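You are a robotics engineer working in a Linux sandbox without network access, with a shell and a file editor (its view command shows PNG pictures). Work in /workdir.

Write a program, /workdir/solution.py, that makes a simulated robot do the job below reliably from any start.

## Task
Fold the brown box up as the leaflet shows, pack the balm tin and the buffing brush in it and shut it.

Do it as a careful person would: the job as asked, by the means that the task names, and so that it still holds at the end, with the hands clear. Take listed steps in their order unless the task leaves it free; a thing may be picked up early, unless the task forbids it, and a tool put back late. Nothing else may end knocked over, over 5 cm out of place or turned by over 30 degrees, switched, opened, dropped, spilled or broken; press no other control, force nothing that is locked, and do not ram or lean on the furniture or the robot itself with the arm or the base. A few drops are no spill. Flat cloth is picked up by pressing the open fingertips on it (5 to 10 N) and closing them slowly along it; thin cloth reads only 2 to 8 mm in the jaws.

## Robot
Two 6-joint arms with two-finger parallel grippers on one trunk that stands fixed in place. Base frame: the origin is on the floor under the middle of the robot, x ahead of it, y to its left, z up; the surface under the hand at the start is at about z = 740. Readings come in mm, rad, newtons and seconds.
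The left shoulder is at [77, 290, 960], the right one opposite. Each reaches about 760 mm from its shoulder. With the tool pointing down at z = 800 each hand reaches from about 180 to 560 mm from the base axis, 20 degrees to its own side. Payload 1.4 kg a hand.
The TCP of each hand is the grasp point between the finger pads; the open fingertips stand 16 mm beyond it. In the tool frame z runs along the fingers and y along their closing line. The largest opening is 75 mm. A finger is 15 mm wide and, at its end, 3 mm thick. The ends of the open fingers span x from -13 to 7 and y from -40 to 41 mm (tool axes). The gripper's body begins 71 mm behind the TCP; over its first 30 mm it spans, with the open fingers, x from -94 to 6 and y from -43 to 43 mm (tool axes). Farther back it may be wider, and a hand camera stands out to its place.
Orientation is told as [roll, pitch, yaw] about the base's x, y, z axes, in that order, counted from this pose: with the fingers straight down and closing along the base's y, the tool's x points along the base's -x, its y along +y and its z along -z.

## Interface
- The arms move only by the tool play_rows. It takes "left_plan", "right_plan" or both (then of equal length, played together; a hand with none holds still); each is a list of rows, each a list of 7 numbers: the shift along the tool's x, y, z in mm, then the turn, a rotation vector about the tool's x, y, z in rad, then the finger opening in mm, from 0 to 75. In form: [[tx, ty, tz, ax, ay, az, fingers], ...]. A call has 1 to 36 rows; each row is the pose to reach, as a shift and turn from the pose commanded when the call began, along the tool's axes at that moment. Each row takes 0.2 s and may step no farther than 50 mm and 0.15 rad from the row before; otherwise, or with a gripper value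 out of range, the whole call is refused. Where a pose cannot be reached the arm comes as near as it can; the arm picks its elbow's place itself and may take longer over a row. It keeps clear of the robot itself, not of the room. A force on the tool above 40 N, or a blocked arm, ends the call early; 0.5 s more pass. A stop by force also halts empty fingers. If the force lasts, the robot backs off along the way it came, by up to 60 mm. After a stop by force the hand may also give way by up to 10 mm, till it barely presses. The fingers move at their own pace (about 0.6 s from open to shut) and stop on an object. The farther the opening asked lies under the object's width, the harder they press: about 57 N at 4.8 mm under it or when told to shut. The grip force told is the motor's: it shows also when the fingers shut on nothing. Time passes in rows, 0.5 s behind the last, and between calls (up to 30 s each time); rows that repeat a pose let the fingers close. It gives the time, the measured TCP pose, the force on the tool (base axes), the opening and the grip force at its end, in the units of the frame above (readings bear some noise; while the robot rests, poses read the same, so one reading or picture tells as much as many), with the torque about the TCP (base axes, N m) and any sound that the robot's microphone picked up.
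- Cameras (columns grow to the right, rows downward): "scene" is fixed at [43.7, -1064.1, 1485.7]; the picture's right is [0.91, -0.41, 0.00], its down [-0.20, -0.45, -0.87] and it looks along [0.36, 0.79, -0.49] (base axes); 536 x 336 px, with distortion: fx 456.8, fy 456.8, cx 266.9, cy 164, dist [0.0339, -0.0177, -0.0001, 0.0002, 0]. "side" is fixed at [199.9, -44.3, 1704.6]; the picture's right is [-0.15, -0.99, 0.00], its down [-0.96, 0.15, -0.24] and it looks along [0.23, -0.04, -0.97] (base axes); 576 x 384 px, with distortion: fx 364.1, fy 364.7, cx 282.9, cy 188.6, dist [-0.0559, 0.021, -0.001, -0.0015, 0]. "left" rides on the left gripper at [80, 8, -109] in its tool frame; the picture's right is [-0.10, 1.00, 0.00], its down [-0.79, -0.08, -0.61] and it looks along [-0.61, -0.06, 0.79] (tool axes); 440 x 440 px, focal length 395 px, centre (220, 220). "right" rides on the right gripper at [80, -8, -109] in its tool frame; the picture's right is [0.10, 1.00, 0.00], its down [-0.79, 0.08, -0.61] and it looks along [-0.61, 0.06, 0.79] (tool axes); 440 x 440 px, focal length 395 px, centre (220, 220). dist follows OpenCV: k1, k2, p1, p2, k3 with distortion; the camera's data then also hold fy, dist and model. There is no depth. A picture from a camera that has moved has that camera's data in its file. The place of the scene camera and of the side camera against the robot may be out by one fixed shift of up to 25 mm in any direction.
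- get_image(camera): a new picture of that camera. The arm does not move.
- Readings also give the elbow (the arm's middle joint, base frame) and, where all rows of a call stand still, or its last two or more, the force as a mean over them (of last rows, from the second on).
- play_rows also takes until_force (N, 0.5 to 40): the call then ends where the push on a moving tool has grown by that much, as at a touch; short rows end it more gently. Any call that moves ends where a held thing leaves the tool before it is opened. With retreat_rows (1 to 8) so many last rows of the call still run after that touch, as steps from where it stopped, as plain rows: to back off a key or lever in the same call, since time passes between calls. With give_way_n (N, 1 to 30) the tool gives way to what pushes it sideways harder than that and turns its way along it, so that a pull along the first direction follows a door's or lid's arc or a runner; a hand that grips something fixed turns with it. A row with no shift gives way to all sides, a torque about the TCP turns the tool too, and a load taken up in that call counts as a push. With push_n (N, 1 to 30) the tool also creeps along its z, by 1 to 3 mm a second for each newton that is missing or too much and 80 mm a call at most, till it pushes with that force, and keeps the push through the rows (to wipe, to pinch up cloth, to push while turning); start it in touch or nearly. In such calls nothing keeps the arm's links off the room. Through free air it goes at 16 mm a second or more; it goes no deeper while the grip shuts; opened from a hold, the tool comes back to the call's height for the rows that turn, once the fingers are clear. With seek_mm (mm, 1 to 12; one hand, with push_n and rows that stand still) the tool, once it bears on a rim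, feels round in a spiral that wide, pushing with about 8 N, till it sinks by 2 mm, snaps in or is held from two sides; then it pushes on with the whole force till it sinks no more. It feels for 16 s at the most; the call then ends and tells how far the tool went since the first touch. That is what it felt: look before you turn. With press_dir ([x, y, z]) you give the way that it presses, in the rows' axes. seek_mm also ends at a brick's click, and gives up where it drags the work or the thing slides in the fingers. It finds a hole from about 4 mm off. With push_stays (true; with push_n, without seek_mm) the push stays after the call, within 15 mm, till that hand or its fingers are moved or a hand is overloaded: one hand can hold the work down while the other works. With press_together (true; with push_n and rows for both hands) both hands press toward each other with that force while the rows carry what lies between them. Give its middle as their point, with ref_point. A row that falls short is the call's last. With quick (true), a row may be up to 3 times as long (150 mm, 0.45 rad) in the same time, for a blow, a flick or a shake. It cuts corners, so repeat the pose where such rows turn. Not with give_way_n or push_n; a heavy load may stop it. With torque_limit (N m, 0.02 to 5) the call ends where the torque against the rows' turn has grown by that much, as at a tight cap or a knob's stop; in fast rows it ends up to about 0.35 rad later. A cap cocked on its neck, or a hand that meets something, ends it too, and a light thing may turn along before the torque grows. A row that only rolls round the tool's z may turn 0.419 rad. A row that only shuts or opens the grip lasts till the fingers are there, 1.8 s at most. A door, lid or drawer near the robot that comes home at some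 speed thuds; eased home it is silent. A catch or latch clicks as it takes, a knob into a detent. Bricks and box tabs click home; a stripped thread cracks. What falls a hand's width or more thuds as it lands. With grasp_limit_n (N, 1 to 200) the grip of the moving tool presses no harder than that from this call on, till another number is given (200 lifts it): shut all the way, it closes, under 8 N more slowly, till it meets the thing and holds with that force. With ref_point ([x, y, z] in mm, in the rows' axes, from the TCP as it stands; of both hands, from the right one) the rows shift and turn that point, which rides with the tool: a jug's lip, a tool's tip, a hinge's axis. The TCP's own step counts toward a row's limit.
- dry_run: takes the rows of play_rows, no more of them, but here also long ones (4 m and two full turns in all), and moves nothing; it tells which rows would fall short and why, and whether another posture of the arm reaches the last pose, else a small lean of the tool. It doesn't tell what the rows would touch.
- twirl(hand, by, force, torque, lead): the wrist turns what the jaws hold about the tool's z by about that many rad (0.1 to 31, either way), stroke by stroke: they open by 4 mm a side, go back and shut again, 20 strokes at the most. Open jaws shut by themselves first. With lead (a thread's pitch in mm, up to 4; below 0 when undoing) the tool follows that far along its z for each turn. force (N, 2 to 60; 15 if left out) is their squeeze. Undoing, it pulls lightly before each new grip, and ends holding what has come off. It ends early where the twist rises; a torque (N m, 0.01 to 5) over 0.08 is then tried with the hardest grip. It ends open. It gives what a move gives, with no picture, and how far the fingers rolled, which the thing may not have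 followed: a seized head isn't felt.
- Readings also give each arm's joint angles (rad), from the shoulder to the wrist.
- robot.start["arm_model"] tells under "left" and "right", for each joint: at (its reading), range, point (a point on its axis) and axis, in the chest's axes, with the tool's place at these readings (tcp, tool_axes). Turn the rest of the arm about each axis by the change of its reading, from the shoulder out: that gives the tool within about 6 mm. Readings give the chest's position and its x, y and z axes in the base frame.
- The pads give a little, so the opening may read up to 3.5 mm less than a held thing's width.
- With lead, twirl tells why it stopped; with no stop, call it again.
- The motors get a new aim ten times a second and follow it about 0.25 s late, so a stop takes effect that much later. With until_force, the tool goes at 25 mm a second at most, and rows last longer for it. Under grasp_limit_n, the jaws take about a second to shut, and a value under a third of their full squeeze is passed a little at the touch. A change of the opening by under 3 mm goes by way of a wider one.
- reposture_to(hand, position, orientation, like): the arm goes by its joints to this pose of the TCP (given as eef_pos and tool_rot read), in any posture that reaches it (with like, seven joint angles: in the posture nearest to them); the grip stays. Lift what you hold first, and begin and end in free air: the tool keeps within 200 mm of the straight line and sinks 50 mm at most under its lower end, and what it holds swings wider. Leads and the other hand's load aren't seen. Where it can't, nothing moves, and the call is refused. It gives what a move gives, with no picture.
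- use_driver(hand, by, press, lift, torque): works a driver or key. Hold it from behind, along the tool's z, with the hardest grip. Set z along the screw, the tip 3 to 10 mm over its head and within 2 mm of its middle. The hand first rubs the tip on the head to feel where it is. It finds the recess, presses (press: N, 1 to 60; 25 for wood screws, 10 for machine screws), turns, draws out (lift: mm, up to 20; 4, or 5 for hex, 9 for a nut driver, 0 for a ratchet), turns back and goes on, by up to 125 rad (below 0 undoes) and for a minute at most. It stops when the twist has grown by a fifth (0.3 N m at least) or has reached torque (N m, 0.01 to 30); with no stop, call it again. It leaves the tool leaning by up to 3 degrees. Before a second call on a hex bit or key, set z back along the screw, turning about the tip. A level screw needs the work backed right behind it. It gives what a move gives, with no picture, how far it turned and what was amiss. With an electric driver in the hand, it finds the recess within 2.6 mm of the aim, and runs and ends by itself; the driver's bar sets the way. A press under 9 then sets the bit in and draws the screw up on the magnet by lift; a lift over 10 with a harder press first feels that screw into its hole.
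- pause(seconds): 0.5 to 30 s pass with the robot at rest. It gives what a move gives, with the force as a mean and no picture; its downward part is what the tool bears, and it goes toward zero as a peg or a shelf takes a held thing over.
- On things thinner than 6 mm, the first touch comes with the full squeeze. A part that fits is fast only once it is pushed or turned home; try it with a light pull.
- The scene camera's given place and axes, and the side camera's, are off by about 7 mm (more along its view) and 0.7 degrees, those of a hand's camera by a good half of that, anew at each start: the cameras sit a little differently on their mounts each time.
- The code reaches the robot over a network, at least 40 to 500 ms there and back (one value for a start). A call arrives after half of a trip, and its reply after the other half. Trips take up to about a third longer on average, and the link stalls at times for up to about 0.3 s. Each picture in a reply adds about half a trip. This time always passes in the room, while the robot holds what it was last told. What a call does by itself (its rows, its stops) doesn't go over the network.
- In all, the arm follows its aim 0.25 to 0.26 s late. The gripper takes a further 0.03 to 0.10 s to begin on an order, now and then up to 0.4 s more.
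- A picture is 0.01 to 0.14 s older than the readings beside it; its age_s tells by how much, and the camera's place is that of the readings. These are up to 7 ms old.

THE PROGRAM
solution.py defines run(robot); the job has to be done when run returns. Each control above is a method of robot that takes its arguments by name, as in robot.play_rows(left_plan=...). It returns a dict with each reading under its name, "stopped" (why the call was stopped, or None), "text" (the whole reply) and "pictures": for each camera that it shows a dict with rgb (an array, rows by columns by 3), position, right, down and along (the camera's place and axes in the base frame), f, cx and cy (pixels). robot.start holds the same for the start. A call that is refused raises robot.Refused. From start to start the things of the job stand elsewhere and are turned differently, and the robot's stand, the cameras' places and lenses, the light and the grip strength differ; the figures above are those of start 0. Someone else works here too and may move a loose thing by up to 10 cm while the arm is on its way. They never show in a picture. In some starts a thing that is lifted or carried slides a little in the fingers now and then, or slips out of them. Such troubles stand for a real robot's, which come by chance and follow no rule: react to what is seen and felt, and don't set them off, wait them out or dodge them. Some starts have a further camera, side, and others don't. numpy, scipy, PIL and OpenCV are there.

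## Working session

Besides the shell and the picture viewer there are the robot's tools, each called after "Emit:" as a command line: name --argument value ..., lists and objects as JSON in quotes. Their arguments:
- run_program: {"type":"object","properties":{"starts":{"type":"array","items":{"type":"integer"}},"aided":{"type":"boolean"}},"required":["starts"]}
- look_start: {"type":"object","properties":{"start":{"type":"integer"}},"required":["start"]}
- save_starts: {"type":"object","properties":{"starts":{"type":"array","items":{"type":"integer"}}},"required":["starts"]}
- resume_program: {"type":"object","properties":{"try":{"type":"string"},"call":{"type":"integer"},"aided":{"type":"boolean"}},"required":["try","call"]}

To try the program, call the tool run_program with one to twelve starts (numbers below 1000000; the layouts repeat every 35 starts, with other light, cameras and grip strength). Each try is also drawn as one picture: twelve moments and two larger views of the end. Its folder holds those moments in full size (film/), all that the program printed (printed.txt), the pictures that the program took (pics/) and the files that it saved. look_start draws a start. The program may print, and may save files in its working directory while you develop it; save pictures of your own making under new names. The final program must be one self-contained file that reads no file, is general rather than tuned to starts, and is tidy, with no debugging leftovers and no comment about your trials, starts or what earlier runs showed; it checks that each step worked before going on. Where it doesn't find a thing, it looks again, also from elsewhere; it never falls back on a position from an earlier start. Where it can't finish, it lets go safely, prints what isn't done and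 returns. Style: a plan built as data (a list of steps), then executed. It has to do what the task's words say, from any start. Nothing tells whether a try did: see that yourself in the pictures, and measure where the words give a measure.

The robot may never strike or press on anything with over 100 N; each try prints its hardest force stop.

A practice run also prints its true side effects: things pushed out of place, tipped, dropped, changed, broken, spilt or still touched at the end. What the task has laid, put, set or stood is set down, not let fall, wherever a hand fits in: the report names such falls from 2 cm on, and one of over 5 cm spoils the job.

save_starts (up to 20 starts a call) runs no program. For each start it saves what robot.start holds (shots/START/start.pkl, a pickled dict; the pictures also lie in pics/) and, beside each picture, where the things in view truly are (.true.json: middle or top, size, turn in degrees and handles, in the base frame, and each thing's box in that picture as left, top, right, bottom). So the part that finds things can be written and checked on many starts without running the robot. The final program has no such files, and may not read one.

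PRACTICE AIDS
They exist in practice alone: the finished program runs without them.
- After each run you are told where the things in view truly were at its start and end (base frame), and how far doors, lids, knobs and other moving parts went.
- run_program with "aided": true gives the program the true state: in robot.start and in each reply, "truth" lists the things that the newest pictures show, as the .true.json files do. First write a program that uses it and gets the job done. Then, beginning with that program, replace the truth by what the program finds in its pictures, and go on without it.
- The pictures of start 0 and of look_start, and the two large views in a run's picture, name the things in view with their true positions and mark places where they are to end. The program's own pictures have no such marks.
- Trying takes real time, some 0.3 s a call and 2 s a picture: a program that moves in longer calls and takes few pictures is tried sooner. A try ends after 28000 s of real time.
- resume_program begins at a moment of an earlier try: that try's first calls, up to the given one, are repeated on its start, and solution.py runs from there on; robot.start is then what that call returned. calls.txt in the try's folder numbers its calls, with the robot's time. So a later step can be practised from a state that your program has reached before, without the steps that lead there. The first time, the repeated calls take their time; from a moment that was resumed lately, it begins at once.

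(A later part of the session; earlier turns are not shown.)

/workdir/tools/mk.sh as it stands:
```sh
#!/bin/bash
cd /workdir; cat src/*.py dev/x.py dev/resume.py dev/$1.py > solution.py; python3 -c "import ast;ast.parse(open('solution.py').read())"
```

```bash
cd /workdir && cat dev/x.py dev/f1.py dev/r1.py dev/sim.py tools/res.py tools/log.sh dev/tape.py tools/ed.py
```

```text
import pickle, builtins, traceback, time, inspect, zlib, base64
np.set_printoptions(precision=2,suppress=True,linewidth=200)
_LOG=[]
def print(*a): _LOG.append(re.sub(r' \(the readings.*|: the force on the tool passed its limit|stopped in |\(\w+ hand\)','',' '.join(str(x) for x in a)))
TN={n:'brown box '+{'flap':'lid flap','right wing':'right lid wing','left wing':'left lid wing'}.get(n,n) for n in PANELS if n!='base' and 'tab' not in n}
ORDER=['right side','left side','right front ear','left front ear','right back ear','left back ear','front wall','wall top','inner wall','back wall','lid','right wing','left wing','flap']
ITEMS={'tin':'balm tin','brush':'buffing brush'}
def known(*a): return Box((0,0,0),dict(zip(ORDER,a)))
def show(box): return f'{box.place[:2].round(0)} {round(np.degrees(wrap(box.place[2])))} '+' '.join(str(round(box.angles[n]))+(' |' if i in(1,5,8,10) else '') for i,n in enumerate(ORDER))
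def _traced(cls):
    old=cls.run
    def run(self,job,arm,*a):
        print(self.title.replace('the ','').replace(' off table',''),arm.name[0].upper(),'%.1f/%.1f'%(_C[0].score,_C[0].value) if _C else ''); return old(self,job,arm,*a)
    cls.run=run
_C=[]
for _c in Step.__subclasses__(): _traced(_c)
_bc=best_choices
def best_choices(teams,room,places,tries=2):
    r=_bc(teams,room,places,tries)
    if tries==8: _C[:]=[r[0]] if not _C or _C[0].value<r[0].value or getattr(_C[0],'t',0)!=len(_LOG) else _C; _C[0].t=len(_LOG)
    return r
_fl=Routes.first_leg
def _first_leg(s,goal):
    h,m,p=_fl(s,goal); print('slide',h.name,getattr(m.how,'name','press'),'to',p[-1,:2].round(0),round(np.degrees(wrap(p[-1,2]))),'goal',s.places[goal,:2].round(0),round(np.degrees(wrap(s.places[goal,2]))),'cost',round(s.costs[goal]),'of',len(s.places)); return h,m,p
Routes.first_leg=_first_leg
class Counting:
    def __init__(s,robot): s.robot=robot; s.start=robot.start; s.Refused=robot.Refused; s.n=0; s.shots=[]; s.truth={t['name']:t for t in robot.start.get('truth',[])}; s.last=robot.start; s.fresh=set(s.truth); s.tape=[]; s.job=None
    def __getattr__(s,k):
        def f(**a):
            r=getattr(s.robot,k)(**a); s.n+=1
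            if k!='get_image': s.last=r; s.fresh=set()
            T={t['name']:t for t in r.get('truth',[])}; s.truth.update(T); s.fresh|=set(T)
            if k=='get_image': s.shots.append((a['camera'],s.n,{q:v for q,v in s.last.items() if q not in('pictures','truth','arm_model')},r.get('truth')))
            else:
                b=s.truth.get('brown box'); fr=inspect.currentframe().f_back; who=[]
                while fr and len(who)<9: who.append(fr.f_code.co_name); fr=fr.f_back
                s.tape.append(dict(n=s.n,k=k,a={q:(len(v) if 'plan' in q else v) for q,v in a.items()},r={q:v for q,v in r.items() if q not in('pictures','truth','arm_model')},who=[w for w in who if w not in('call','play','follow','main','complete','<module>','_split_play')],
                    box=b and (b['centre'],b['yaw'],b.get('tilt',0),{n:s.truth[t]['now'] for n,t in TN.items() if t in s.truth}),items={n:s.truth[t]['centre'] for n,t in ITEMS.items() if t in s.truth},log=len(_LOG)))
            return r
        return f
_play=Arm.play
SPLIT=[0]
def _split_play(s,rows,carrying=False,**o):
    rows=subdivided(s.aim,rows,46.); n=SPLIT[0] or 999
    for i in range(0,len(rows),n):
        try: _play(s,rows[i:i+n],carrying,**o)
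        finally:
            if getattr(s.link.robot,'tape',None) and isinstance(s.link.robot.tape,list): s.link.robot.tape[-1]['aim']=rows[i:i+n][-1]
Arm.play=_split_play
RESUME={}
def restore(j):
    k=min(RESUME,key=lambda t:abs(t-j.link.reply['time'])); S=pickle.loads(zlib.decompress(base64.b64decode(RESUME[k]))); j.tag=S['tag']
    for h,a in j.arms.items(): a.cal=S['cal'][h]; a.mount=S['mount'][h]
    j.scene_twist=S['twist']; j.off=S['off']; j.bench=Room(*S['room']); j.mapped=True; j.box=Box(*S['box'][1:]); j.link.clicks=S['clicks']; j.parked=S['parked']
    for n,(_,p,k) in S['items'].items(): j.items[n].place,j.items[n].packed=p,k
    if j.link.robot.truth: j.set_box(j.true_box())
    print('resumed',j.tag,show(j.box))
Link.calls=property(lambda s:s.robot.n)
class X(Job):
    FIX=True
    def __init__(s,robot): super().__init__(robot); s.t0=time.process_time(); s.off=0*UP; s.records=[]
    def true_box(s):
        r=s.link.robot; T=r.truth; b=s.box.bent({n:T[k]['now'] for n,k in TN.items() if k in r.fresh})
        return b.at(vec(*T['brown box']['centre'][:2],np.radians(T['brown box']['yaw']))+s.off) if 'brown box' in r.fresh else b
    def errors(s,small=False):
        t=s.true_box(); d=t.to_own(s.box.origin)[:2]; dy=np.degrees(wrap(s.box.place[2]-t.place[2])); e={n:round(s.box.angles[n]-t.angles[n]) for n in ORDER if abs(s.box.angles[n]-t.angles[n])>4.5}
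        o=f'd{d.round().astype(int)}{dy:+.0f}' if norm(d)>2.5 or abs(dy)>1.3 else ''
        if e and not small: o+=' '+' '.join(f'{"".join(w[0] for w in n.split())}{v:+d}' for n,v in e.items())
        T=s.link.robot.truth
        if T.get('brown box',{}).get('tilt'): o+=f' tilt{T["brown box"]["tilt"]}'
        for n,k in ITEMS.items():
            it=s.items[n]
            if k in s.link.robot.fresh and not small and (it.place is None or norm(it.place[:2]-s.off[:2]-T[k]['centre'][:2])>8): o+=f' {n} {None if it.place is None else (it.place[:2]-T[k]["centre"][:2]).round()}'
        return t,o,norm(d)>8 or abs(dy)>4 or any(abs(v)>12 for v in e.values())
    def survey(s):
        super().survey()
        if 'brown box' in s.link.robot.truth:
            b=s.link.robot.truth['brown box']; s.off=s.box.place-vec(*b['centre'][:2],np.radians(b['yaw'])); s.off[2]=wrap(s.off[2]); print('survey off',s.off*vec(1,1,57.3),s.errors()[1],'calls',s.link.calls)
    def record(s,kind,watched,f):
        rec=dict(kind=kind,watched=watched,box=s.box,items=copy.deepcopy(s.items),first=len(s.link.robot.shots),parked=set(s.parked),call=s.link.calls); s.records.append(rec)
        try: f()
        finally: rec.update(last=len(s.link.robot.shots),got=s.box,after=(s.link.calls,s.link.reply['time'],copy.deepcopy(_plain(s.items)),set(s.parked),s.link.clicks),true=s.true_box() if s.link.robot.truth else None)
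    def look(s,watched=()):
        s.record('look',watched,lambda:Job.look(s,watched)); o=''
        if s.link.robot.truth:
            t,o,bad=s.errors()
            if bad and s.FIX: o+=' FIXED'; s.set_box(t)
        r=s.records[-1]; print(f' #{len(s.records)-1} c{s.link.calls}',show(s.box),'ck%d'%s.link.clicks if s.link.clicks else '','x%d'%((r['last']-r['first'])//2) if r['last']-r['first']>2 else '','!'+o if o else '')
    def glance(s,arm):
        s.record('glance',(),lambda:Job.glance(s,arm))
        if s.link.robot.truth:
            t,o,bad=s.errors(True)
            if o: print(f'   glance #{len(s.records)-1}',o)
    def note(s,l,arm=None,*names):
        b=s.true_box(); o=f'{l} t{s.link.reply["time"]:.0f}'
        if arm: o+=f' tip {b.to_own(arm.now().tip).round(0)} F {(arm.force@b.axes).round(0)} g {arm.gap}'
        print(o,[round(b.angles[k]) for n in names for k in creases(n,0)],s.link.clicks)
def _plain(x):
    if isinstance(x,Box): return ('box',x.place,x.angles)
    if isinstance(x,Item): return ('item',x.place,x.packed)
    if isinstance(x,dict): return {k:_plain(v) for k,v in x.items()}
    if isinstance(x,list): return [_plain(v) for v in x]
    return x
def run(robot):
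    j=X(Counting(robot)); j.store={}
    try: main(j,j.arms['left'],j.arms['right'])
    except Exception as e: print(repr(e),[(f.name,f.lineno) for f in traceback.extract_tb(e.__traceback__)],[l for l in j.link.reply['text'].split('\n') if 'short' in l]); builtins.print('ERR')
    j.store.update(tape=j.link.robot.tape,log=_LOG,shots=j.link.robot.shots,records=_plain(j.records),start={k:v for k,v in robot.start.items() if k!='pictures'},cal={h:a.cal for h,a in j.arms.items()},mount={h:a.mount for h,a in j.arms.items()},twist=j.scene_twist,off=j.off,room=j.bench and (j.bench.top,j.bench.low,j.bench.tall))
    print('end t',j.link.reply['time'],'cpu',round(time.process_time()-j.t0))
    open('log.txt','w').write('\n'.join(_LOG)); pickle.dump(j.store,open('store.pkl','wb'))
def main(j,L,R):
    j.survey()
    for title,chains in PLAN: j.complete(chains)
_ro=RollOver.run
def _run(self,job,arm,ways,holding):
    f=job.follow
    def g(*a,**k):
        SPLIT[0]=4
        try: f(*a,**k)
        finally: SPLIT[0]=0
    job.follow=g
    try: _ro(self,job,arm,ways,holding)
    finally: job.follow=f
RollOver.run=_run
def main(j,L,R):
    restore(j)
    st=RollOver(); c=best_choices(st.teams(j),j.room(),j.box.place[None],8)[0]
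    j.park(j.other(c.arm)); st.run(j,c.arm,c.move.how,*(a.how for a in c.aids))
"""kinematic dry run of the plan: perfect arms, the box does what the steps expect"""
import sys,pickle,glob
exec(''.join(open(f).read() for f in sorted(glob.glob('/workdir/src/*.py'))+['/workdir/dev/x.py']))
import builtins
LAY=pickle.load(open('/workdir/dev/layouts.pkl','rb')); ROOMS=pickle.load(open('/workdir/dev/rooms.pkl','rb'))
class Fake:
    class Refused(Exception): pass
    def __init__(s,n):
        s.start=pickle.load(open(f'/workdir/shots/{n}/start.pkl','rb')); s.r=dict(s.start); s.r['stopped']=None; s.r['text']=''; s.n=0; s.job=None
    def pause(s,seconds): s.n+=1; s.r['time']+=seconds; return s.r
    def play_rows(s,**k):
        s.n+=1
        for h in SIDE:
            if h+'_plan' in k:
                P=np.array(k[h+'_plan']); p=np.array(s.r[h+'_eef_pos']); R=Rotation.from_euler('xyz',s.r[h+'_tool_rot']).as_matrix()@HAND_DOWN
                pp=p+P[:,:3]@R.T; RR=R@turn(P[:,3:6]); q=solve(h,pp,RR)
                if joint_room(q).min()<-.02: print('   ROW OUT OF RANGE',h,joint_room(q).min().round(2))
                s.r[h+'_joint angles']=np.insert(q[-1],2,0); s.r[h+'_eef_pos']=pp[-1]; s.r[h+'_tool_rot']=Rotation.from_matrix(RR[-1]@HAND_DOWN.T).as_euler('xyz'); g=P[-1,6]; old=s.r[h+'_finger_gap']
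                s.r[h+'_finger_gap']=g if g>0 else 67 if k.get('grasp_limit_n')==13 else s.packing or 2.; s.r['time']+=.2*len(P)+.6
        return s.r
class S(Job):
    def look(s,watched=()):
        s.link.robot.packing=False
        if 'inner wall' in watched and len(watched)==3: s.link.clicks+=1
        print(f'  look t{s.link.reply["time"]:.0f} c{time.process_time()-s.t0:.0f}',show(s.box))
    def glance(s,arm): pass
    def glance_at(s,arm,item): s.link.robot.packing=item.size[1]
    def see_packed(s,*a): pass
    def free_hands(s): raise SystemError([l for l in _LOG if l.startswith('While')][-1])
def sim(n,stages=range(9),angles=None):
    f=Fake(n); f.packing=False; j=S(f); xe,yl,c,yaw,tin,br,by=LAY[n]; j.t0=time.process_time()
    j.bench=Room(*ROOMS[n]); j.mapped=True; j.box=Box((*c[:2],np.radians(yaw)),angles); j.items['tin'].place=vec(*tin[:2],0); j.items['brush'].place=vec(*br[:2],np.radians(by))
    _LOG.clear(); ok='ok'
    if stages:
        for a in j.arms.values(): j.park(a)
    try:
        for k,(title,chains) in enumerate(PLAN):
            if k in stages: j.complete(chains)
    except (Trouble,SystemError) as e: ok=str(e); pickle.dump((j.box.place,j.box.angles,{k:(i.place,i.packed) for k,i in j.items.items()}),open(f'/tmp/fail{n}.pkl','wb'))
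    return j,ok
def load(n):
    j,_=sim(n,()); p,a,it=pickle.load(open(f'/tmp/fail{n}.pkl','rb')); j.box=Box(p,a)
    for k,(pl,pk) in it.items(): j.items[k].place,j.items[k].packed=pl,pk
    return j
def plot(j,extra=None):
    im=np.zeros((400,500,3),np.uint8); P=lambda p:(int(250-p[1]*.4),int(390-p[0]*.4)); r=j.room()
    for m,c in((r.top,(60,90,40)),(r.low,(0,0,160)),(r.tall,(200,200,200))):
        for p in CELLS[m]: cv2.circle(im,P(p),2,c,-1)
    for p in j.box.to_world(j.box.cloud()): cv2.circle(im,P(p),1,(90,170,220),-1)
    for h in SIDE: cv2.circle(im,P(shoulder(h)),12,(255,255,255),1); cv2.circle(im,P(shoulder(h)),192,(90,90,90),1)
    for p in extra if extra is not None else (): cv2.circle(im,P(p),1,(255,255,0),-1)
    return im
if __name__=='__main__':
    for n in map(int,[a for a in sys.argv[1:] if a!='-v']):
        j,ok=sim(n); open(f'/tmp/sim{n}.txt','w').write('\n'.join(_LOG))
        if '-v' in sys.argv: builtins.print('\n'.join(_LOG))
        builtins.print(n,ok,'slides',sum(l.startswith('slide') for l in _LOG),'asides',sum(l.startswith('set the') for l in _LOG),show(j.box)[:18],'calls',j.link.robot.n,'cpu',round(time.process_time()-j.t0),flush=True)
"""res.py try:call ... -> dev/resume.py with the states (the call must be the last of a look)"""
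import sys,pickle,zlib,base64
out=[]
for a in sys.argv[1:]:
    t,c=a.split(':'); c=int(c); S=pickle.load(open(f'/workdir/runs/{t}/store.pkl','rb'))
    lines=open(f'/workdir/runs/{t}/calls.txt').read().split('\n'); time=float(lines[c-1].split()[1]); base=len([l for l in lines if l])-max([s[1] for s in S['shots']]+[e['n'] for e in S.get('tape',[])])
    R=[r for r in S['records'] if r['call']+base<c and r['kind']=='look']; r=R[-1]; i=S['records'].index(r) if 0 else [k for k,x in enumerate(S['records']) if x is r][0]
    nxt=S['records'][min(i+1,len(S['records'])-1)]
    items,parked,clicks=r['after'][2:] if 'after' in r else (nxt['items'],r['parked'],0)
    D={k:S[k] for k in('cal','mount','twist','off','room')}; D.update(tag=a,box=r['got'],items=items,parked=set(),clicks=clicks)
    out.append(f'RESUME[{time}]={base64.b64encode(zlib.compress(pickle.dumps(D),9))!r}\n'); print(a,time,base,r['call'])
open('/workdir/dev/resume.py','w').write(''.join(out))
#!/bin/bash
# log.sh [run pattern]
cd /workdir; p=${1:-$(ls runs | tail -1 | cut -d_ -f1)}; for d in runs/$p*; do echo "== $d"; cat $d/log.txt | sed "s/\. / /g; s/  */ /g; s/\[ /[/g; s/ \]/]/g; s/\.\]/]/g; s/'//g; s/right /R/g; s/left /L/g; s/ 0 0 0 0 |/ |/; s/ 0 0 0 | 0 0 | 0 0 0//; s/ 0 0 | 0 0 0//; s/While about to/W/" | awk '/^ #/{printf "%s\n",$0;next}{printf "%s;",$0}'; echo; done
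"""tape.py try from to [creases...]: the calls of a run in the box's true axes"""
import sys,glob
exec(''.join(open(f).read() for f in sorted(glob.glob('/workdir/src/*.py'))+['/workdir/dev/x.py']))
print=builtins.print
def rows(t):
    S=pickle.load(open(glob.glob(f'/workdir/runs/{t}*')[0]+'/store.pkl','rb')); out=[]
    for e in S['tape']:
        c,yaw,tilt,ang=e['box'] or ((0,0,0),0,0,{}); b=Box(vec(*c[:2],np.radians(yaw))+S['off'],ang); e['B']=b; e['tilt']=tilt; e['z']=c[2]
        for h in SIDE:
            r=e['r']; q=np.array(r[h+'_joint angles'])[[0,1,3,4,5,6]]; q2=solve(h,np.array(r[h+'_eef_pos']),Rotation.from_euler('xyz',r[h+'_tool_rot']).as_matrix()@HAND_DOWN); q=q2 if np.isfinite(q2).all() else q
            p,R=true_pose(h,S['cal'][h],q); e[h]=(b.to_own(p+R@TIP),b.axes.T@R,np.array(r[h+'_contact_force'])@b.axes,r[h+'_finger_gap'],q)
            if h+'_plan' in e['a']:
                e['hand']=h
                if 'aim' in e: e['lag']=((np.array(r[h+'_eef_pos'])+Rotation.from_euler('xyz',r[h+'_tool_rot']).as_matrix()@HAND_DOWN@TIP)-(e['aim'][0]+e['aim'][1]@TIP))@b.axes
    return S
I=lambda v:','.join(str(int(round(x))) for x in v)
def dump(S,a,z,names,skip=('swing',)):
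    h='right'; P=None; L=None
    for e in S['tape']:
        h=e.get('hand',h)
        if a<=e['n']<=z and e['who'][0] not in skip:
            b=e['B']; tip,R,F,g,q=e[h]; mv=''
            if P is not None and (norm(P.to_own(b.origin))>1.5 or abs(wrap(b.place[2]-P.place[2]))>.02): mv=f' box{I(P.to_own(b.origin)[:2])},{np.degrees(wrap(b.place[2]-P.place[2])):.0f}'
            if mv or P is None: P=b
            if L!=e['log'] and L is not None: print(*[l[:90] for l in S['log'][L:e['log']] if not l.startswith(' ')],sep='|')
            L=e['log']
            print(e['n'],h[0].upper(),e['who'][0][:6],I(tip),'F'+I(F),f'g{g:.0f}',('lag'+I(e['lag'])) if 'lag' in e else '','a'+I([b.angles[n] for n in names])+mv,f'tilt{e["tilt"]}' if e['tilt'] else '','STOP' if e['r']['stopped'] else '','click' if 'click' in e['r']['text'] else '')
def crease_names(a): return [n for k in a for n in ORDER if ''.join(w[0] for w in n.split())==k]
if __name__=='__main__': dump(rows(sys.argv[1]),int(sys.argv[2]),int(sys.argv[3]),crease_names(sys.argv[4:]))
def sub(f,a,b,cnt=1):
    f='/workdir/'+f; s=open(f).read(); assert a in s,(f,a); open(f,'w').write(s.replace(a,b,cnt))
def between(f,a,b,new):
    f='/workdir/'+f; s=open(f).read(); i=s.index(a); j=s.index(b,i+1) if b else len(s); open(f,'w').write(s[:i]+new+s[j:])
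```

```bash
cd /workdir && export OMP_NUM_THREADS=1 OPENBLAS_NUM_THREADS=1 && sed -i "s/67 if k.get('grasp_limit_n')==13 else/60 if k.get('grasp_limit_n')==7 else/" dev/sim.py && (python3 dev/sim.py 0 3 > /tmp/a.txt 2>&1 & python3 dev/sim.py 12 5 > /tmp/b.txt 2>&1; wait; cat /tmp/a.txt /tmp/b.txt)
```

```text
0 ok slides 7 asides 0 [390.  99.] -168 9 calls 321 cpu 54
3 ok slides 7 asides 0 [381.  32.] 174 90 calls 320 cpu 55
12 ok slides 7 asides 0 [358.  75.] -175 9 calls 322 cpu 56
5 ok slides 8 asides 0 [ 345. -202.] -10  calls 335 cpu 59
```

```bash
cd /workdir && tools/mk.sh f1 && wc -l solution.py && grep -c "ROW OUT" /tmp/sim0.txt /tmp/sim3.txt /tmp/sim5.txt /tmp/sim12.txt; ls runs | tail -5
```

```text
2489 solution.py
/tmp/sim0.txt:0
/tmp/sim3.txt:0
/tmp/sim5.txt:0
/tmp/sim12.txt:0
076_start3
077_start0
077_start12
077_start3
077_start5
```

Emit:
run_program --starts '[0,3,5,12,7,15]' --aided true

```text
start 0: the program ran to its end; ended at 601 s after 281 calls; force stops 0; side effects: none; picture: runs/078_start0/film.png
truly, at the start (base frame, mm): brown box middle [440.0, -101.0, 741.0], turned -148.0 degrees; balm tin middle [366.0, 123.0, 752.0], turned 37.0 degrees; brown box inside top [441.0, -103.0, 743.0], turned -148.0 degrees; buffing brush middle [637.0, 54.0, 754.0], turned 19.0 degrees; brown box right side middle [344.0, -161.0, 741.0], turned to 0.0 degrees (shut 90.0, open 0.0); brown box right front ear middle [294.0, -81.0, 741.0], turned to -0.0 degrees (shut 90.0, open 0.0); brown box inner wall middle [364.0, 19.0, 741.0], turned to 0.0 degrees (shut 90.0, open 0.0); brown box wall top middle [377.0, -1.0, 741.0], turned to -0.0 degrees (shut 90.0, open 0.0); brown box right back ear middle [394.0, -240.0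, 741.0], turned to 0.0 degrees (shut 90.0, open 0.0); brown box front wall middle [391.0, -22.0, 741.0], turned to -0.0 degrees (shut 90.0, open 0.0); brown box left front ear middle [485.0, 39.0, 741.0], turned to -0.0 degrees (shut 90.0, open 0.0); brown box back wall middle [490.0, -180.0, 741.0], turned to -0.0 degrees (shut 90.0, open 0.0); brown box right lid wing middle [450.0, -312.0, 741.0], turned to 0.0 degrees (shut 90.0, open 0.0); brown box lid middle [536.0, -255.0, 741.0], turned to 0.0 degrees (shut 90.0, open 0.0); brown box left side middle [536.0, -41.0, 741.0], turned to 0.0 degrees (shut 90.0, open 0.0); brown box left back ear middle [585.0, -120.0, 741.0], turned to 0.0 degrees (shut 90.0, open 0.0)
truly, at the end (base frame, mm): brown box middle [429.0, -146.0, 742.0], turned -148.0 degrees; balm tin middle [366.0, 123.0, 752.0], turned 37.0 degrees; brown box inside top [430.0, -148.0, 743.0], turned -148.0 degrees; buffing brush middle [637.0, 54.0, 754.0], turned 19.0 degrees; brown box right back ear middle [395.0, -276.0, 763.0], turned to -11.8 degrees (shut 90.0, open 0.0); brown box right side middle [351.0, -196.0, 763.0], turned to 86.4 degrees (shut 90.0, open 0.0); brown box right lid wing middle [440.0, -357.0, 742.0], turned to 0.1 degrees (shut 90.0, open 0.0); brown box back wall middle [479.0, -225.0, 742.0], turned to -0.0 degrees (shut 90.0, open 0.0); brown box lid middle [525.0, -300.0, 742.0], turned to 0.0 degrees (shut 90.0, open 0.0); brown box right front ear middle [296.0, -118.0, 763.0], turned to -11.5 degrees (shut 90.0, open 0.0); brown box lid flap middle [570.0, -371.0, 742.0], turned to 0.0 degrees (shut 90.0, open 0.0); brown box front wall middle [380.0, -67.0, 742.0], turned to 0.3 degrees (shut 90.0, open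 0.0); brown box wall top middle [366.0, -46.0, 742.0], turned to -0.0 degrees (shut 90.0, open 0.0); brown box left back ear middle [574.0, -165.0, 744.0], turned to 0.9 degrees (shut 90.0, open 0.0); brown box left lid wing middle [614.0, -247.0, 742.0], turned to 0.2 degrees (shut 90.0, open 0.0); brown box left side middle [525.0, -86.0, 744.0], turned to 6.8 degrees (shut 90.0, open 0.0)
truly, parts that move: brown box right side turns from 90 (shut) to 0 (open) degrees: 0 at the start, 0 to 147.2 on the way, 86.4 at the end; brown box right front ear turns from 90 (shut) to 0 (open) degrees: -0 at the start, -26.2 to -0 on the way, -11.5 at the end; brown box inner wall turns from 90 (shut) to 0 (open) degrees: 0 at the start, 0 to 0 on the way, -0 at the end; brown box wall top turns from 90 (shut) to 0 (open) degrees: -0 at the start, -0 to -0 on the way, -0 at the end; brown box right back ear turns from 90 (shut) to 0 (open) degrees: 0 at the start, -26.7 to 0.2 on the way, -11.8 at the end; brown box front wall turns from 90 (shut) to 0 (open) degrees: -0 at the start, -0 to 0.3 on the way, 0.3 at the end; brown box left front ear turns from 90 (shut) to 0 (open) degrees: -0 at the start, -0 to 0.7 on the way, 0.7 at the end; brown box back wall turns from 90 (shut) to 0 (open) degrees: -0 at the start, -0.4 to 0.3 on the way, -0 at the end
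ERR

start 3: the program ran to its end; ended at 398 s after 160 calls; force stops 1, the hardest at 40 N; side effects: none; picture: runs/078_start3/film.png
truly, at the start (base frame, mm): brown box middle [431.0, -93.0, 741.0], turned 144.0 degrees; balm tin middle [441.0, 124.0, 752.0], turned -102.0 degrees; brown box inside top [430.0, -94.0, 743.0], turned 144.0 degrees; buffing brush middle [564.0, 168.0, 754.0], turned -71.0 degrees; brown box right back ear middle [285.0, -100.0, 741.0], turned to 0.0 degrees (shut 90.0, open 0.0); brown box back wall middle [375.0, -168.0, 741.0], turned to -0.0 degrees (shut 90.0, open 0.0); brown box right side middle [339.0, -26.0, 741.0], turned to 0.0 degrees (shut 90.0, open 0.0); brown box right lid wing middle [238.0, -180.0, 741.0], turned to 0.0 degrees (shut 90.0, open 0.0); brown box lid middle [323.0, -239.0, 741.0], turned to -0.0 degrees (shut 90.0, open 0.0); brown box left back ear middle [467.0, -234.0, 741.0], turned to 0.0 degrees (shut 90.0, open 0.0); brown box right front ear middle [396.0, 51.0, 741.0], turned to -0.0 degrees (shut 90.0, open 0.0); brown box lid flap middle [274.0, -306.0, 741.0], turned to 0.0 degrees (shut 90.0, open 0.0); brown box front wall middle [486.0, -18.0, 741.0], turned to -0.0 degrees (shut 90.0, open 0.0); brown box left lid wing middle [405.0, -302.0, 741.0], turned to 0.0 degrees (shut 90.0, open 0.0); brown box left side middle [522.0, -160.0, 741.0], turned to 0.0 degrees (shut 90.0, open 0.0); brown box wall top middle [501.0, 3.0, 741.0], turned to -0.0 degrees (shut 90.0, open 0.0)
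truly, at the end (base frame, mm): brown box middle [398.0, -73.0, 741.0], turned 147.0 degrees; balm tin middle [441.0, 127.0, 752.0], turned -106.0 degrees; brown box inside top [398.0, -75.0, 743.0], turned 147.0 degrees; buffing brush middle [564.0, 168.0, 754.0], turned -71.0 degrees; brown box right back ear middle [254.0, -91.0, 742.0], turned to 0.7 degrees (shut 90.0, open 0.0); brown box right side middle [303.0, -12.0, 742.0], turned to 0.2 degrees (shut 90.0, open 0.0); brown box right lid wing middle [213.0, -173.0, 742.0], turned to 0.0 degrees (shut 90.0, open 0.0); brown box back wall middle [348.0, -152.0, 741.0], turned to 0.0 degrees (shut 90.0, open 0.0); brown box lid middle [301.0, -226.0, 742.0], turned to 0.0 degrees (shut 90.0, open 0.0); brown box right front ear middle [354.0, 68.0, 742.0], turned to 0.2 degrees (shut 90.0, open 0.0); brown box front wall middle [449.0, 5.0, 742.0], turned to 0.2 degrees (shut 90.0, open 0.0); brown box lid flap middle [256.0, -297.0, 742.0], turned to 0.0 degrees (shut 90.0, open 0.0); brown box left back ear middle [444.0, -212.0, 742.0], turned to 0.2 degrees (shut 90.0, open 0.0); brown box wall top middle [462.0, 26.0, 742.0], turned to 0.0 degrees (shut 90.0, open 0.0); brown box left lid wing middle [387.0, -284.0, 742.0], turned to -0.0 degrees (shut 90.0, open 0.0); brown box left side middle [494.0, -134.0, 742.0], turned to 0.1 degrees (shut 90.0, open 0.0)
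truly, parts that move: brown box right back ear turns from 90 (shut) to 0 (open) degrees: 0 at the start, 0 to 0.7 on the way, 0.7 at the end; brown box back wall turns from 90 (shut) to 0 (open) degrees: -0 at the start, -0 to 0.1 on the way, 0 at the end; brown box right side turns from 90 (shut) to 0 (open) degrees: 0 at the start, 0 to 0.2 on the way, 0.2 at the end; brown box right lid wing turns from 90 (shut) to 0 (open) degrees: 0 at the start, 0 to 0 on the way, 0 at the end; brown box lid turns from 90 (shut) to 0 (open) degrees: -0 at the start, -0.2 to -0 on the way, 0 at the end; brown box left back ear turns from 90 (shut) to 0 (open) degrees: 0 at the start, 0 to 0.2 on the way, 0.2 at the end; brown box right front ear turns from 90 (shut) to 0 (open) degrees: -0 at the start, -0 to 0.2 on the way, 0.2 at the end; brown box lid flap turns from 90 (shut) to 0 (open) degrees: 0 at the start, 0 to 0 on the way, 0 at the end
ERR

start 5: the program ran to its end; ended at 367 s after 175 calls; force stops 0; side effects: none; picture: runs/078_start5/film.png
truly, at the start (base frame, mm): brown box middle [420.0, -127.0, 741.0], turned -150.0 degrees; balm tin middle [437.0, 128.0, 752.0], turned 175.0 degrees; brown box inside top [421.0, -129.0, 743.0], turned -150.0 degrees; buffing brush middle [557.0, 97.0, 754.0], turned -133.0 degrees; brown box right front ear middle [275.0, -102.0, 741.0], turned to -0.0 degrees (shut 90.0, open 0.0); brown box right side middle [323.0, -185.0, 741.0], turned to 0.0 degrees (shut 90.0, open 0.0); brown box front wall middle [373.0, -47.0, 741.0], turned to -0.0 degrees (shut 90.0, open 0.0); brown box wall top middle [360.0, -25.0, 741.0], turned to -0.0 degrees (shut 90.0, open 0.0); brown box inner wall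 middle [348.0, -4.0, 741.0], turned to 0.0 degrees (shut 90.0, open 0.0); brown box right back ear middle [370.0, -264.0, 741.0], turned to 0.0 degrees (shut 90.0, open 0.0); brown box back wall middle [468.0, -208.0, 741.0], turned to -0.0 degrees (shut 90.0, open 0.0); brown box left front ear middle [469.0, 12.0, 741.0], turned to -0.0 degrees (shut 90.0, open 0.0); brown box left side middle [518.0, -70.0, 741.0], turned to 0.0 degrees (shut 90.0, open 0.0); brown box right lid wing middle [425.0, -338.0, 741.0], turned to 0.0 degrees (shut 90.0, open 0.0); brown box left back ear middle [565.0, -150.0, 741.0], turned to 0.0 degrees (shut 90.0, open 0.0); brown box lid middle [512.0, -283.0, 741.0], turned to 0.0 degrees (shut 90.0, open 0.0)
truly, at the end (base frame, mm): brown box middle [399.0, -115.0, 741.0], turned -150.0 degrees; balm tin middle [437.0, 128.0, 752.0], turned 175.0 degrees; brown box inside top [400.0, -117.0, 743.0], turned -150.0 degrees; buffing brush middle [557.0, 97.0, 754.0], turned -133.0 degrees; brown box right back ear middle [349.0, -252.0, 742.0], turned to 0.2 degrees (shut 90.0, open 0.0); brown box right lid wing middle [404.0, -326.0, 742.0], turned to 0.0 degrees (shut 90.0, open 0.0); brown box right side middle [302.0, -173.0, 742.0], turned to 0.6 degrees (shut 90.0, open 0.0); brown box back wall middle [447.0, -196.0, 742.0], turned to 0.0 degrees (shut 90.0, open 0.0); brown box lid middle [491.0, -271.0, 742.0], turned to -0.0 degrees (shut 90.0, open 0.0); brown box lid flap middle [534.0, -343.0, 741.0], turned to 0.0 degrees (shut 90.0, open 0.0); brown box right front ear middle [254.0, -91.0, 742.0], turned to 0.1 degrees (shut 90.0, open 0.0); brown box left lid wing middle [582.0, -222.0, 742.0], turned to 0.0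 degrees (shut 90.0, open 0.0); brown box front wall middle [352.0, -35.0, 742.0], turned to 0.1 degrees (shut 90.0, open 0.0); brown box left back ear middle [544.0, -138.0, 742.0], turned to 0.2 degrees (shut 90.0, open 0.0); brown box wall top middle [339.0, -13.0, 742.0], turned to -0.0 degrees (shut 90.0, open 0.0); brown box left side middle [497.0, -58.0, 742.0], turned to 0.4 degrees (shut 90.0, open 0.0)
truly, parts that move: brown box right front ear turns from 90 (shut) to 0 (open) degrees: -0 at the start, -0 to 0.1 on the way, 0.1 at the end; brown box right side turns from 90 (shut) to 0 (open) degrees: 0 at the start, 0 to 0.6 on the way, 0.6 at the end; brown box front wall turns from 90 (shut) to 0 (open) degrees: -0 at the start, -0 to 0.1 on the way, 0.1 at the end; brown box wall top turns from 90 (shut) to 0 (open) degrees: -0 at the start, -0 to -0 on the way, -0 at the end; brown box inner wall turns from 90 (shut) to 0 (open) degrees: 0 at the start, 0 to 0 on the way, -0 at the end; brown box right back ear turns from 90 (shut) to 0 (open) degrees: 0 at the start, 0 to 0.3 on the way, 0.2 at the end; brown box back wall turns from 90 (shut) to 0 (open) degrees: -0 at the start, -0 to 0.2 on the way, 0 at the end; brown box left front ear turns from 90 (shut) to 0 (open) degrees: -0 at the start, -0 to 0.2 on the way, 0.2 at the end
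ERR

start 12: the program ran to its end; ended at 922 s after 422 calls; force stops 0; side effects: none; picture: runs/078_start12/film.png
truly, at the start (base frame, mm): brown box middle [533.0, -150.0, 741.0], turned 125.0 degrees; balm tin middle [343.0, 113.0, 752.0], turned -76.0 degrees; brown box inside top [531.0, -151.0, 743.0], turned 125.0 degrees; buffing brush middle [496.0, 96.0, 754.0], turned -119.0 degrees; brown box right lid wing middle [323.0, -171.0, 741.0], turned to 0.0 degrees (shut 90.0, open 0.0); brown box lid middle [384.0, -254.0, 741.0], turned to 0.0 degrees (shut 90.0, open 0.0); brown box lid flap middle [315.0, -302.0, 741.0], turned to 0.0 degrees (shut 90.0, open 0.0); brown box right back ear middle [392.0, -111.0, 741.0], turned to 0.0 degrees (shut 90.0, open 0.0); brown box back wall middle [456.0, -204.0, 741.0], turned to -0.0 degrees (shut 90.0, open 0.0); brown box left lid wing middle [441.0, -340.0, 741.0], turned to 0.0 degrees (shut 90.0, open 0.0); brown box left back ear middle [521.0, -296.0, 741.0], turned to 0.0 degrees (shut 90.0, open 0.0); brown box right side middle [468.0, -57.0, 741.0], turned to 0.0 degrees (shut 90.0, open 0.0); brown box left side middle [597.0, -243.0, 741.0], turned to 0.0 degrees (shut 90.0, open 0.0); brown box front wall middle [609.0, -97.0, 741.0], turned to -0.0 degrees (shut 90.0, open 0.0); brown box right front ear middle [546.0, -3.0, 741.0], turned to -0.0 degrees (shut 90.0, open 0.0); brown box wall top middle [630.0, -83.0, 741.0], turned to -0.0 degrees (shut 90.0, open 0.0)
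truly, at the end (base frame, mm): brown box middle [403.0, -250.0, 742.0], turned 0.0 degrees; balm tin middle [343.0, 113.0, 752.0], turned -76.0 degrees; brown box inside top [403.0, -249.0, 743.0], turned 0.0 degrees; buffing brush middle [395.0, 100.0, 754.0], turned -122.0 degrees; brown box left side middle [309.0, -251.0, 763.0], turned to 84.0 degrees (shut 90.0, open 0.0); brown box left front ear middle [336.0, -320.0, 766.0], turned to 86.3 degrees (shut 90.0, open 0.0); brown box left back ear middle [333.0, -184.0, 765.0], turned to 93.0 degrees (shut 90.0, open 0.0); brown box front wall middle [403.0, -344.0, 742.0], turned to -0.3 degrees (shut 90.0, open 0.0); brown box wall top middle [403.0, -369.0, 742.0], turned to 12.6 degrees (shut 90.0, open 0.0); brown box back wall middle [403.0, -157.0, 742.0], turned to 0.1 degrees (shut 90.0, open 0.0); brown box inner wall middle [403.0, -392.0, 747.0], turned to -0.9 degrees (shut 90.0, open 0.0); brown box right front ear middle [468.0, -321.0, 764.0], turned to 84.0 degrees (shut 90.0, open 0.0); brown box left lid wing middle [300.0, -67.0, 742.0], turned to 0.5 degrees (shut 90.0, open 0.0); brown box right back ear middle [471.0, -181.0, 764.0], turned to 87.7 degrees (shut 90.0, open 0.0); brown box right side middle [495.0, -250.0, 763.0], turned to 87.6 degrees (shut 90.0, open 0.0); brown box lid middle [403.0, -69.0, 741.0], turned to 0.0 degrees (shut 90.0, open 0.0)
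truly, parts that move: brown box right lid wing turns from 90 (shut) to 0 (open) degrees: 0 at the start, 0 to 0.4 on the way, 0.4 at the end; brown box lid turns from 90 (shut) to 0 (open) degrees: 0 at the start, -0.3 to 1.8 on the way, 0 at the end; brown box lid flap turns from 90 (shut) to 0 (open) degrees: 0 at the start, 0 to 0.3 on the way, 0.3 at the end; brown box right back ear turns from 90 (shut) to 0 (open) degrees: 0 at the start, -27.8 to 149.7 on the way, 87.7 at the end; brown box back wall turns from 90 (shut) to 0 (open) degrees: -0 at the start, -1.6 to 1.2 on the way, 0.1 at the end; brown box left lid wing turns from 90 (shut) to 0 (open) degrees: 0 at the start, 0 to 0.6 on the way, 0.5 at the end; brown box left back ear turns from 90 (shut) to 0 (open) degrees: 0 at the start, -26 to 158.4 on the way, 93 at the end; brown box right side turns from 90 (shut) to 0 (open) degrees: 0 at the start, 0 to 148.1 on the way, 87.6 at the end
ERR

start 7: the program ran to its end; ended at 391 s after 190 calls; force stops 1, the hardest at 40 N; side effects: none; picture: runs/078_start7/film.png
truly, at the start (base frame, mm): brown box middle [473.0, -292.0, 741.0], turned 154.0 degrees; balm tin middle [518.0, 70.0, 752.0], turned 100.0 degrees; brown box inside top [472.0, -293.0, 743.0], turned 154.0 degrees; buffing brush middle [557.0, -80.0, 754.0], turned 136.0 degrees; brown box lid flap middle [357.0, -530.0, 741.0], turned to 0.0 degrees (shut 90.0, open 0.0); buckle tab middle [380.0, -716.0, 755.0], turned -90.0 degrees; strap rest middle [380.0, -718.0, 746.0], turned -90.0 degrees; brown box right lid wing middle [300.0, -412.0, 741.0], turned to 0.0 degrees (shut 90.0, open 0.0); brown box lid middle [394.0, -455.0, 741.0], turned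 to 0.0 degrees (shut 90.0, open 0.0); brown box left lid wing middle [485.0, -502.0, 741.0], turned to 0.0 degrees (shut 90.0, open 0.0); brown box right back ear middle [331.0, -326.0, 741.0], turned to 0.0 degrees (shut 90.0, open 0.0); brown box back wall middle [432.0, -376.0, 741.0], turned to -0.0 degrees (shut 90.0, open 0.0); washer rest middle [432.0, -885.0, 746.0], turned -90.0 degrees; brown box left back ear middle [534.0, -424.0, 741.0], turned to 0.0 degrees (shut 90.0, open 0.0); brown box right side middle [371.0, -242.0, 741.0], turned to 0.0 degrees (shut 90.0, open 0.0); backing strap middle [515.0, -880.0, 756.0], turned -90.0 degrees
truly, at the end (base frame, mm): brown box middle [488.0, -302.0, 741.0], turned 155.0 degrees; balm tin middle [518.0, 70.0, 752.0], turned 100.0 degrees; brown box inside top [487.0, -304.0, 743.0], turned 155.0 degrees; buffing brush middle [557.0, -80.0, 754.0], turned 136.0 degrees; brown box right back ear middle [347.0, -339.0, 747.0], turned to 0.2 degrees (shut 90.0, open 0.0); brown box right side middle [386.0, -255.0, 747.0], turned to 14.2 degrees (shut 90.0, open 0.0); brown box right lid wing middle [317.0, -426.0, 742.0], turned to 0.1 degrees (shut 90.0, open 0.0); brown box right front ear middle [426.0, -169.0, 747.0], turned to 0.1 degrees (shut 90.0, open 0.0); brown box back wall middle [449.0, -387.0, 742.0], turned to 0.0 degrees (shut 90.0, open 0.0); brown box lid middle [412.0, -467.0, 742.0], turned to -0.0 degrees (shut 90.0, open 0.0); brown box front wall middle [527.0, -218.0, 742.0], turned to 0.2 degrees (shut 90.0, open 0.0); brown box wall top middle [537.0, -195.0, 742.0], turned to -0.0 degrees (shut 90.0, open 0.0); brown box lid flap middle [376.0, -543.0, 741.0], turned to 0.0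 degrees (shut 90.0, open 0.0); brown box inner wall middle [548.0, -173.0, 742.0], turned to -0.0 degrees (shut 90.0, open 0.0); brown box left back ear middle [551.0, -434.0, 742.0], turned to 0.4 degrees (shut 90.0, open 0.0); brown box left side middle [590.0, -350.0, 742.0], turned to 1.1 degrees (shut 90.0, open 0.0)
truly, parts that move: brown box lid flap turns from 90 (shut) to 0 (open) degrees: 0 at the start, 0 to 0 on the way, 0 at the end; brown box right lid wing turns from 90 (shut) to 0 (open) degrees: 0 at the start, 0 to 0.1 on the way, 0.1 at the end; brown box lid turns from 90 (shut) to 0 (open) degrees: 0 at the start, -0.5 to 0 on the way, -0 at the end; brown box left lid wing turns from 90 (shut) to 0 (open) degrees: 0 at the start, 0 to 0 on the way, 0 at the end; brown box right back ear turns from 90 (shut) to 0 (open) degrees: 0 at the start, 0 to 0.2 on the way, 0.2 at the end; brown box back wall turns from 90 (shut) to 0 (open) degrees: -0 at the start, -0 to 0.4 on the way, 0 at the end; brown box left back ear turns from 90 (shut) to 0 (open) degrees: 0 at the start, 0 to 0.5 on the way, 0.4 at the end; brown box right side turns from 90 (shut) to 0 (open) degrees: 0 at the start, -0.1 to 14.8 on the way, 14.2 at the end
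ERR

start 15: the program ran to its end; ended at 338 s after 156 calls; force stops 0; side effects: none; picture: runs/078_start15/film.png
truly, at the start (base frame, mm): brown box middle [518.0, -192.0, 741.0], turned -4.0 degrees; balm tin middle [422.0, 124.0, 752.0], turned -159.0 degrees; brown box inside top [518.0, -190.0, 743.0], turned -4.0 degrees; buffing brush middle [716.0, 70.0, 754.0], turned -27.0 degrees; brown box left side middle [405.0, -183.0, 741.0], turned to 0.0 degrees (shut 90.0, open 0.0); brown box left front ear middle [398.0, -278.0, 741.0], turned to -0.0 degrees (shut 90.0, open 0.0); brown box left back ear middle [413.0, -91.0, 741.0], turned to 0.0 degrees (shut 90.0, open 0.0); brown box front wall middle [511.0, -285.0, 741.0], turned to -0.0 degrees (shut 90.0, open 0.0); brown box wall top middle [509.0, -310.0, 741.0], turned to -0.0 degrees (shut 90.0, open 0.0); brown box inner wall middle [508.0, -334.0, 741.0], turned to 0.0 degrees (shut 90.0, open 0.0); brown box back wall middle [525.0, -99.0, 741.0], turned to -0.0 degrees (shut 90.0, open 0.0); brown box left lid wing middle [429.0, -1.0, 741.0], turned to 0.0 degrees (shut 90.0, open 0.0); brown box lid middle [532.0, -11.0, 741.0], turned to 0.0 degrees (shut 90.0, open 0.0); brown box right side middle [631.0, -200.0, 741.0], turned to 0.0 degrees (shut 90.0, open 0.0); brown box right front ear middle [624.0, -295.0, 741.0], turned to -0.0 degrees (shut 90.0, open 0.0); brown box right back ear middle [638.0, -108.0, 741.0], turned to 0.0 degrees (shut 90.0, open 0.0)
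truly, at the end (base frame, mm): brown box middle [487.0, -202.0, 742.0], turned -4.0 degrees; balm tin middle [422.0, 124.0, 752.0], turned -159.0 degrees; brown box inside top [487.0, -200.0, 743.0], turned -4.0 degrees; buffing brush middle [716.0, 70.0, 754.0], turned -27.0 degrees; brown box left side middle [374.0, -193.0, 745.0], turned to 8.5 degrees (shut 90.0, open 0.0); brown box left back ear middle [381.0, -101.0, 745.0], turned to 0.3 degrees (shut 90.0, open 0.0); brown box left front ear middle [367.0, -288.0, 745.0], turned to 0.3 degrees (shut 90.0, open 0.0); brown box back wall middle [494.0, -109.0, 742.0], turned to -0.0 degrees (shut 90.0, open 0.0); brown box left lid wing middle [398.0, -10.0, 742.0], turned to 0.1 degrees (shut 90.0, open 0.0); brown box front wall middle [480.0, -295.0, 742.0], turned to 0.2 degrees (shut 90.0, open 0.0); brown box wall top middle [478.0, -320.0, 742.0], turned to -0.0 degrees (shut 90.0, open 0.0); brown box lid middle [501.0, -21.0, 742.0], turned to 0.0 degrees (shut 90.0, open 0.0); brown box inner wall middle [476.0, -344.0, 742.0], turned to -0.0 degrees (shut 90.0, open 0.0); brown box right side middle [600.0, -210.0, 742.0], turned to 0.1 degrees (shut 90.0, open 0.0); brown box right back ear middle [606.0, -118.0, 742.0], turned to 0.2 degrees (shut 90.0, open 0.0); brown box right front ear middle [592.0, -306.0, 742.0], turned to 0.1 degrees (shut 90.0, open 0.0)
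truly, parts that move: brown box left side turns from 90 (shut) to 0 (open) degrees: 0 at the start, 0 to 8.5 on the way, 8.5 at the end; brown box left front ear turns from 90 (shut) to 0 (open) degrees: -0 at the start, -0 to 0.4 on the way, 0.3 at the end; brown box left back ear turns from 90 (shut) to 0 (open) degrees: 0 at the start, 0 to 0.3 on the way, 0.3 at the end; brown box front wall turns from 90 (shut) to 0 (open) degrees: -0 at the start, -0 to 0.6 on the way, 0.2 at the end; brown box wall top turns from 90 (shut) to 0 (open) degrees: -0 at the start, -0 to -0 on the way, -0 at the end; brown box inner wall turns from 90 (shut) to 0 (open) degrees: 0 at the start, 0 to 0 on the way, -0 at the end; brown box back wall turns from 90 (shut) to 0 (open) degrees: -0 at the start, -0 to 0.2 on the way, -0 at the end; brown box left lid wing turns from 90 (shut) to 0 (open) degrees: 0 at the start, 0 to 0.1 on the way, 0.1 at the end
ERR
```

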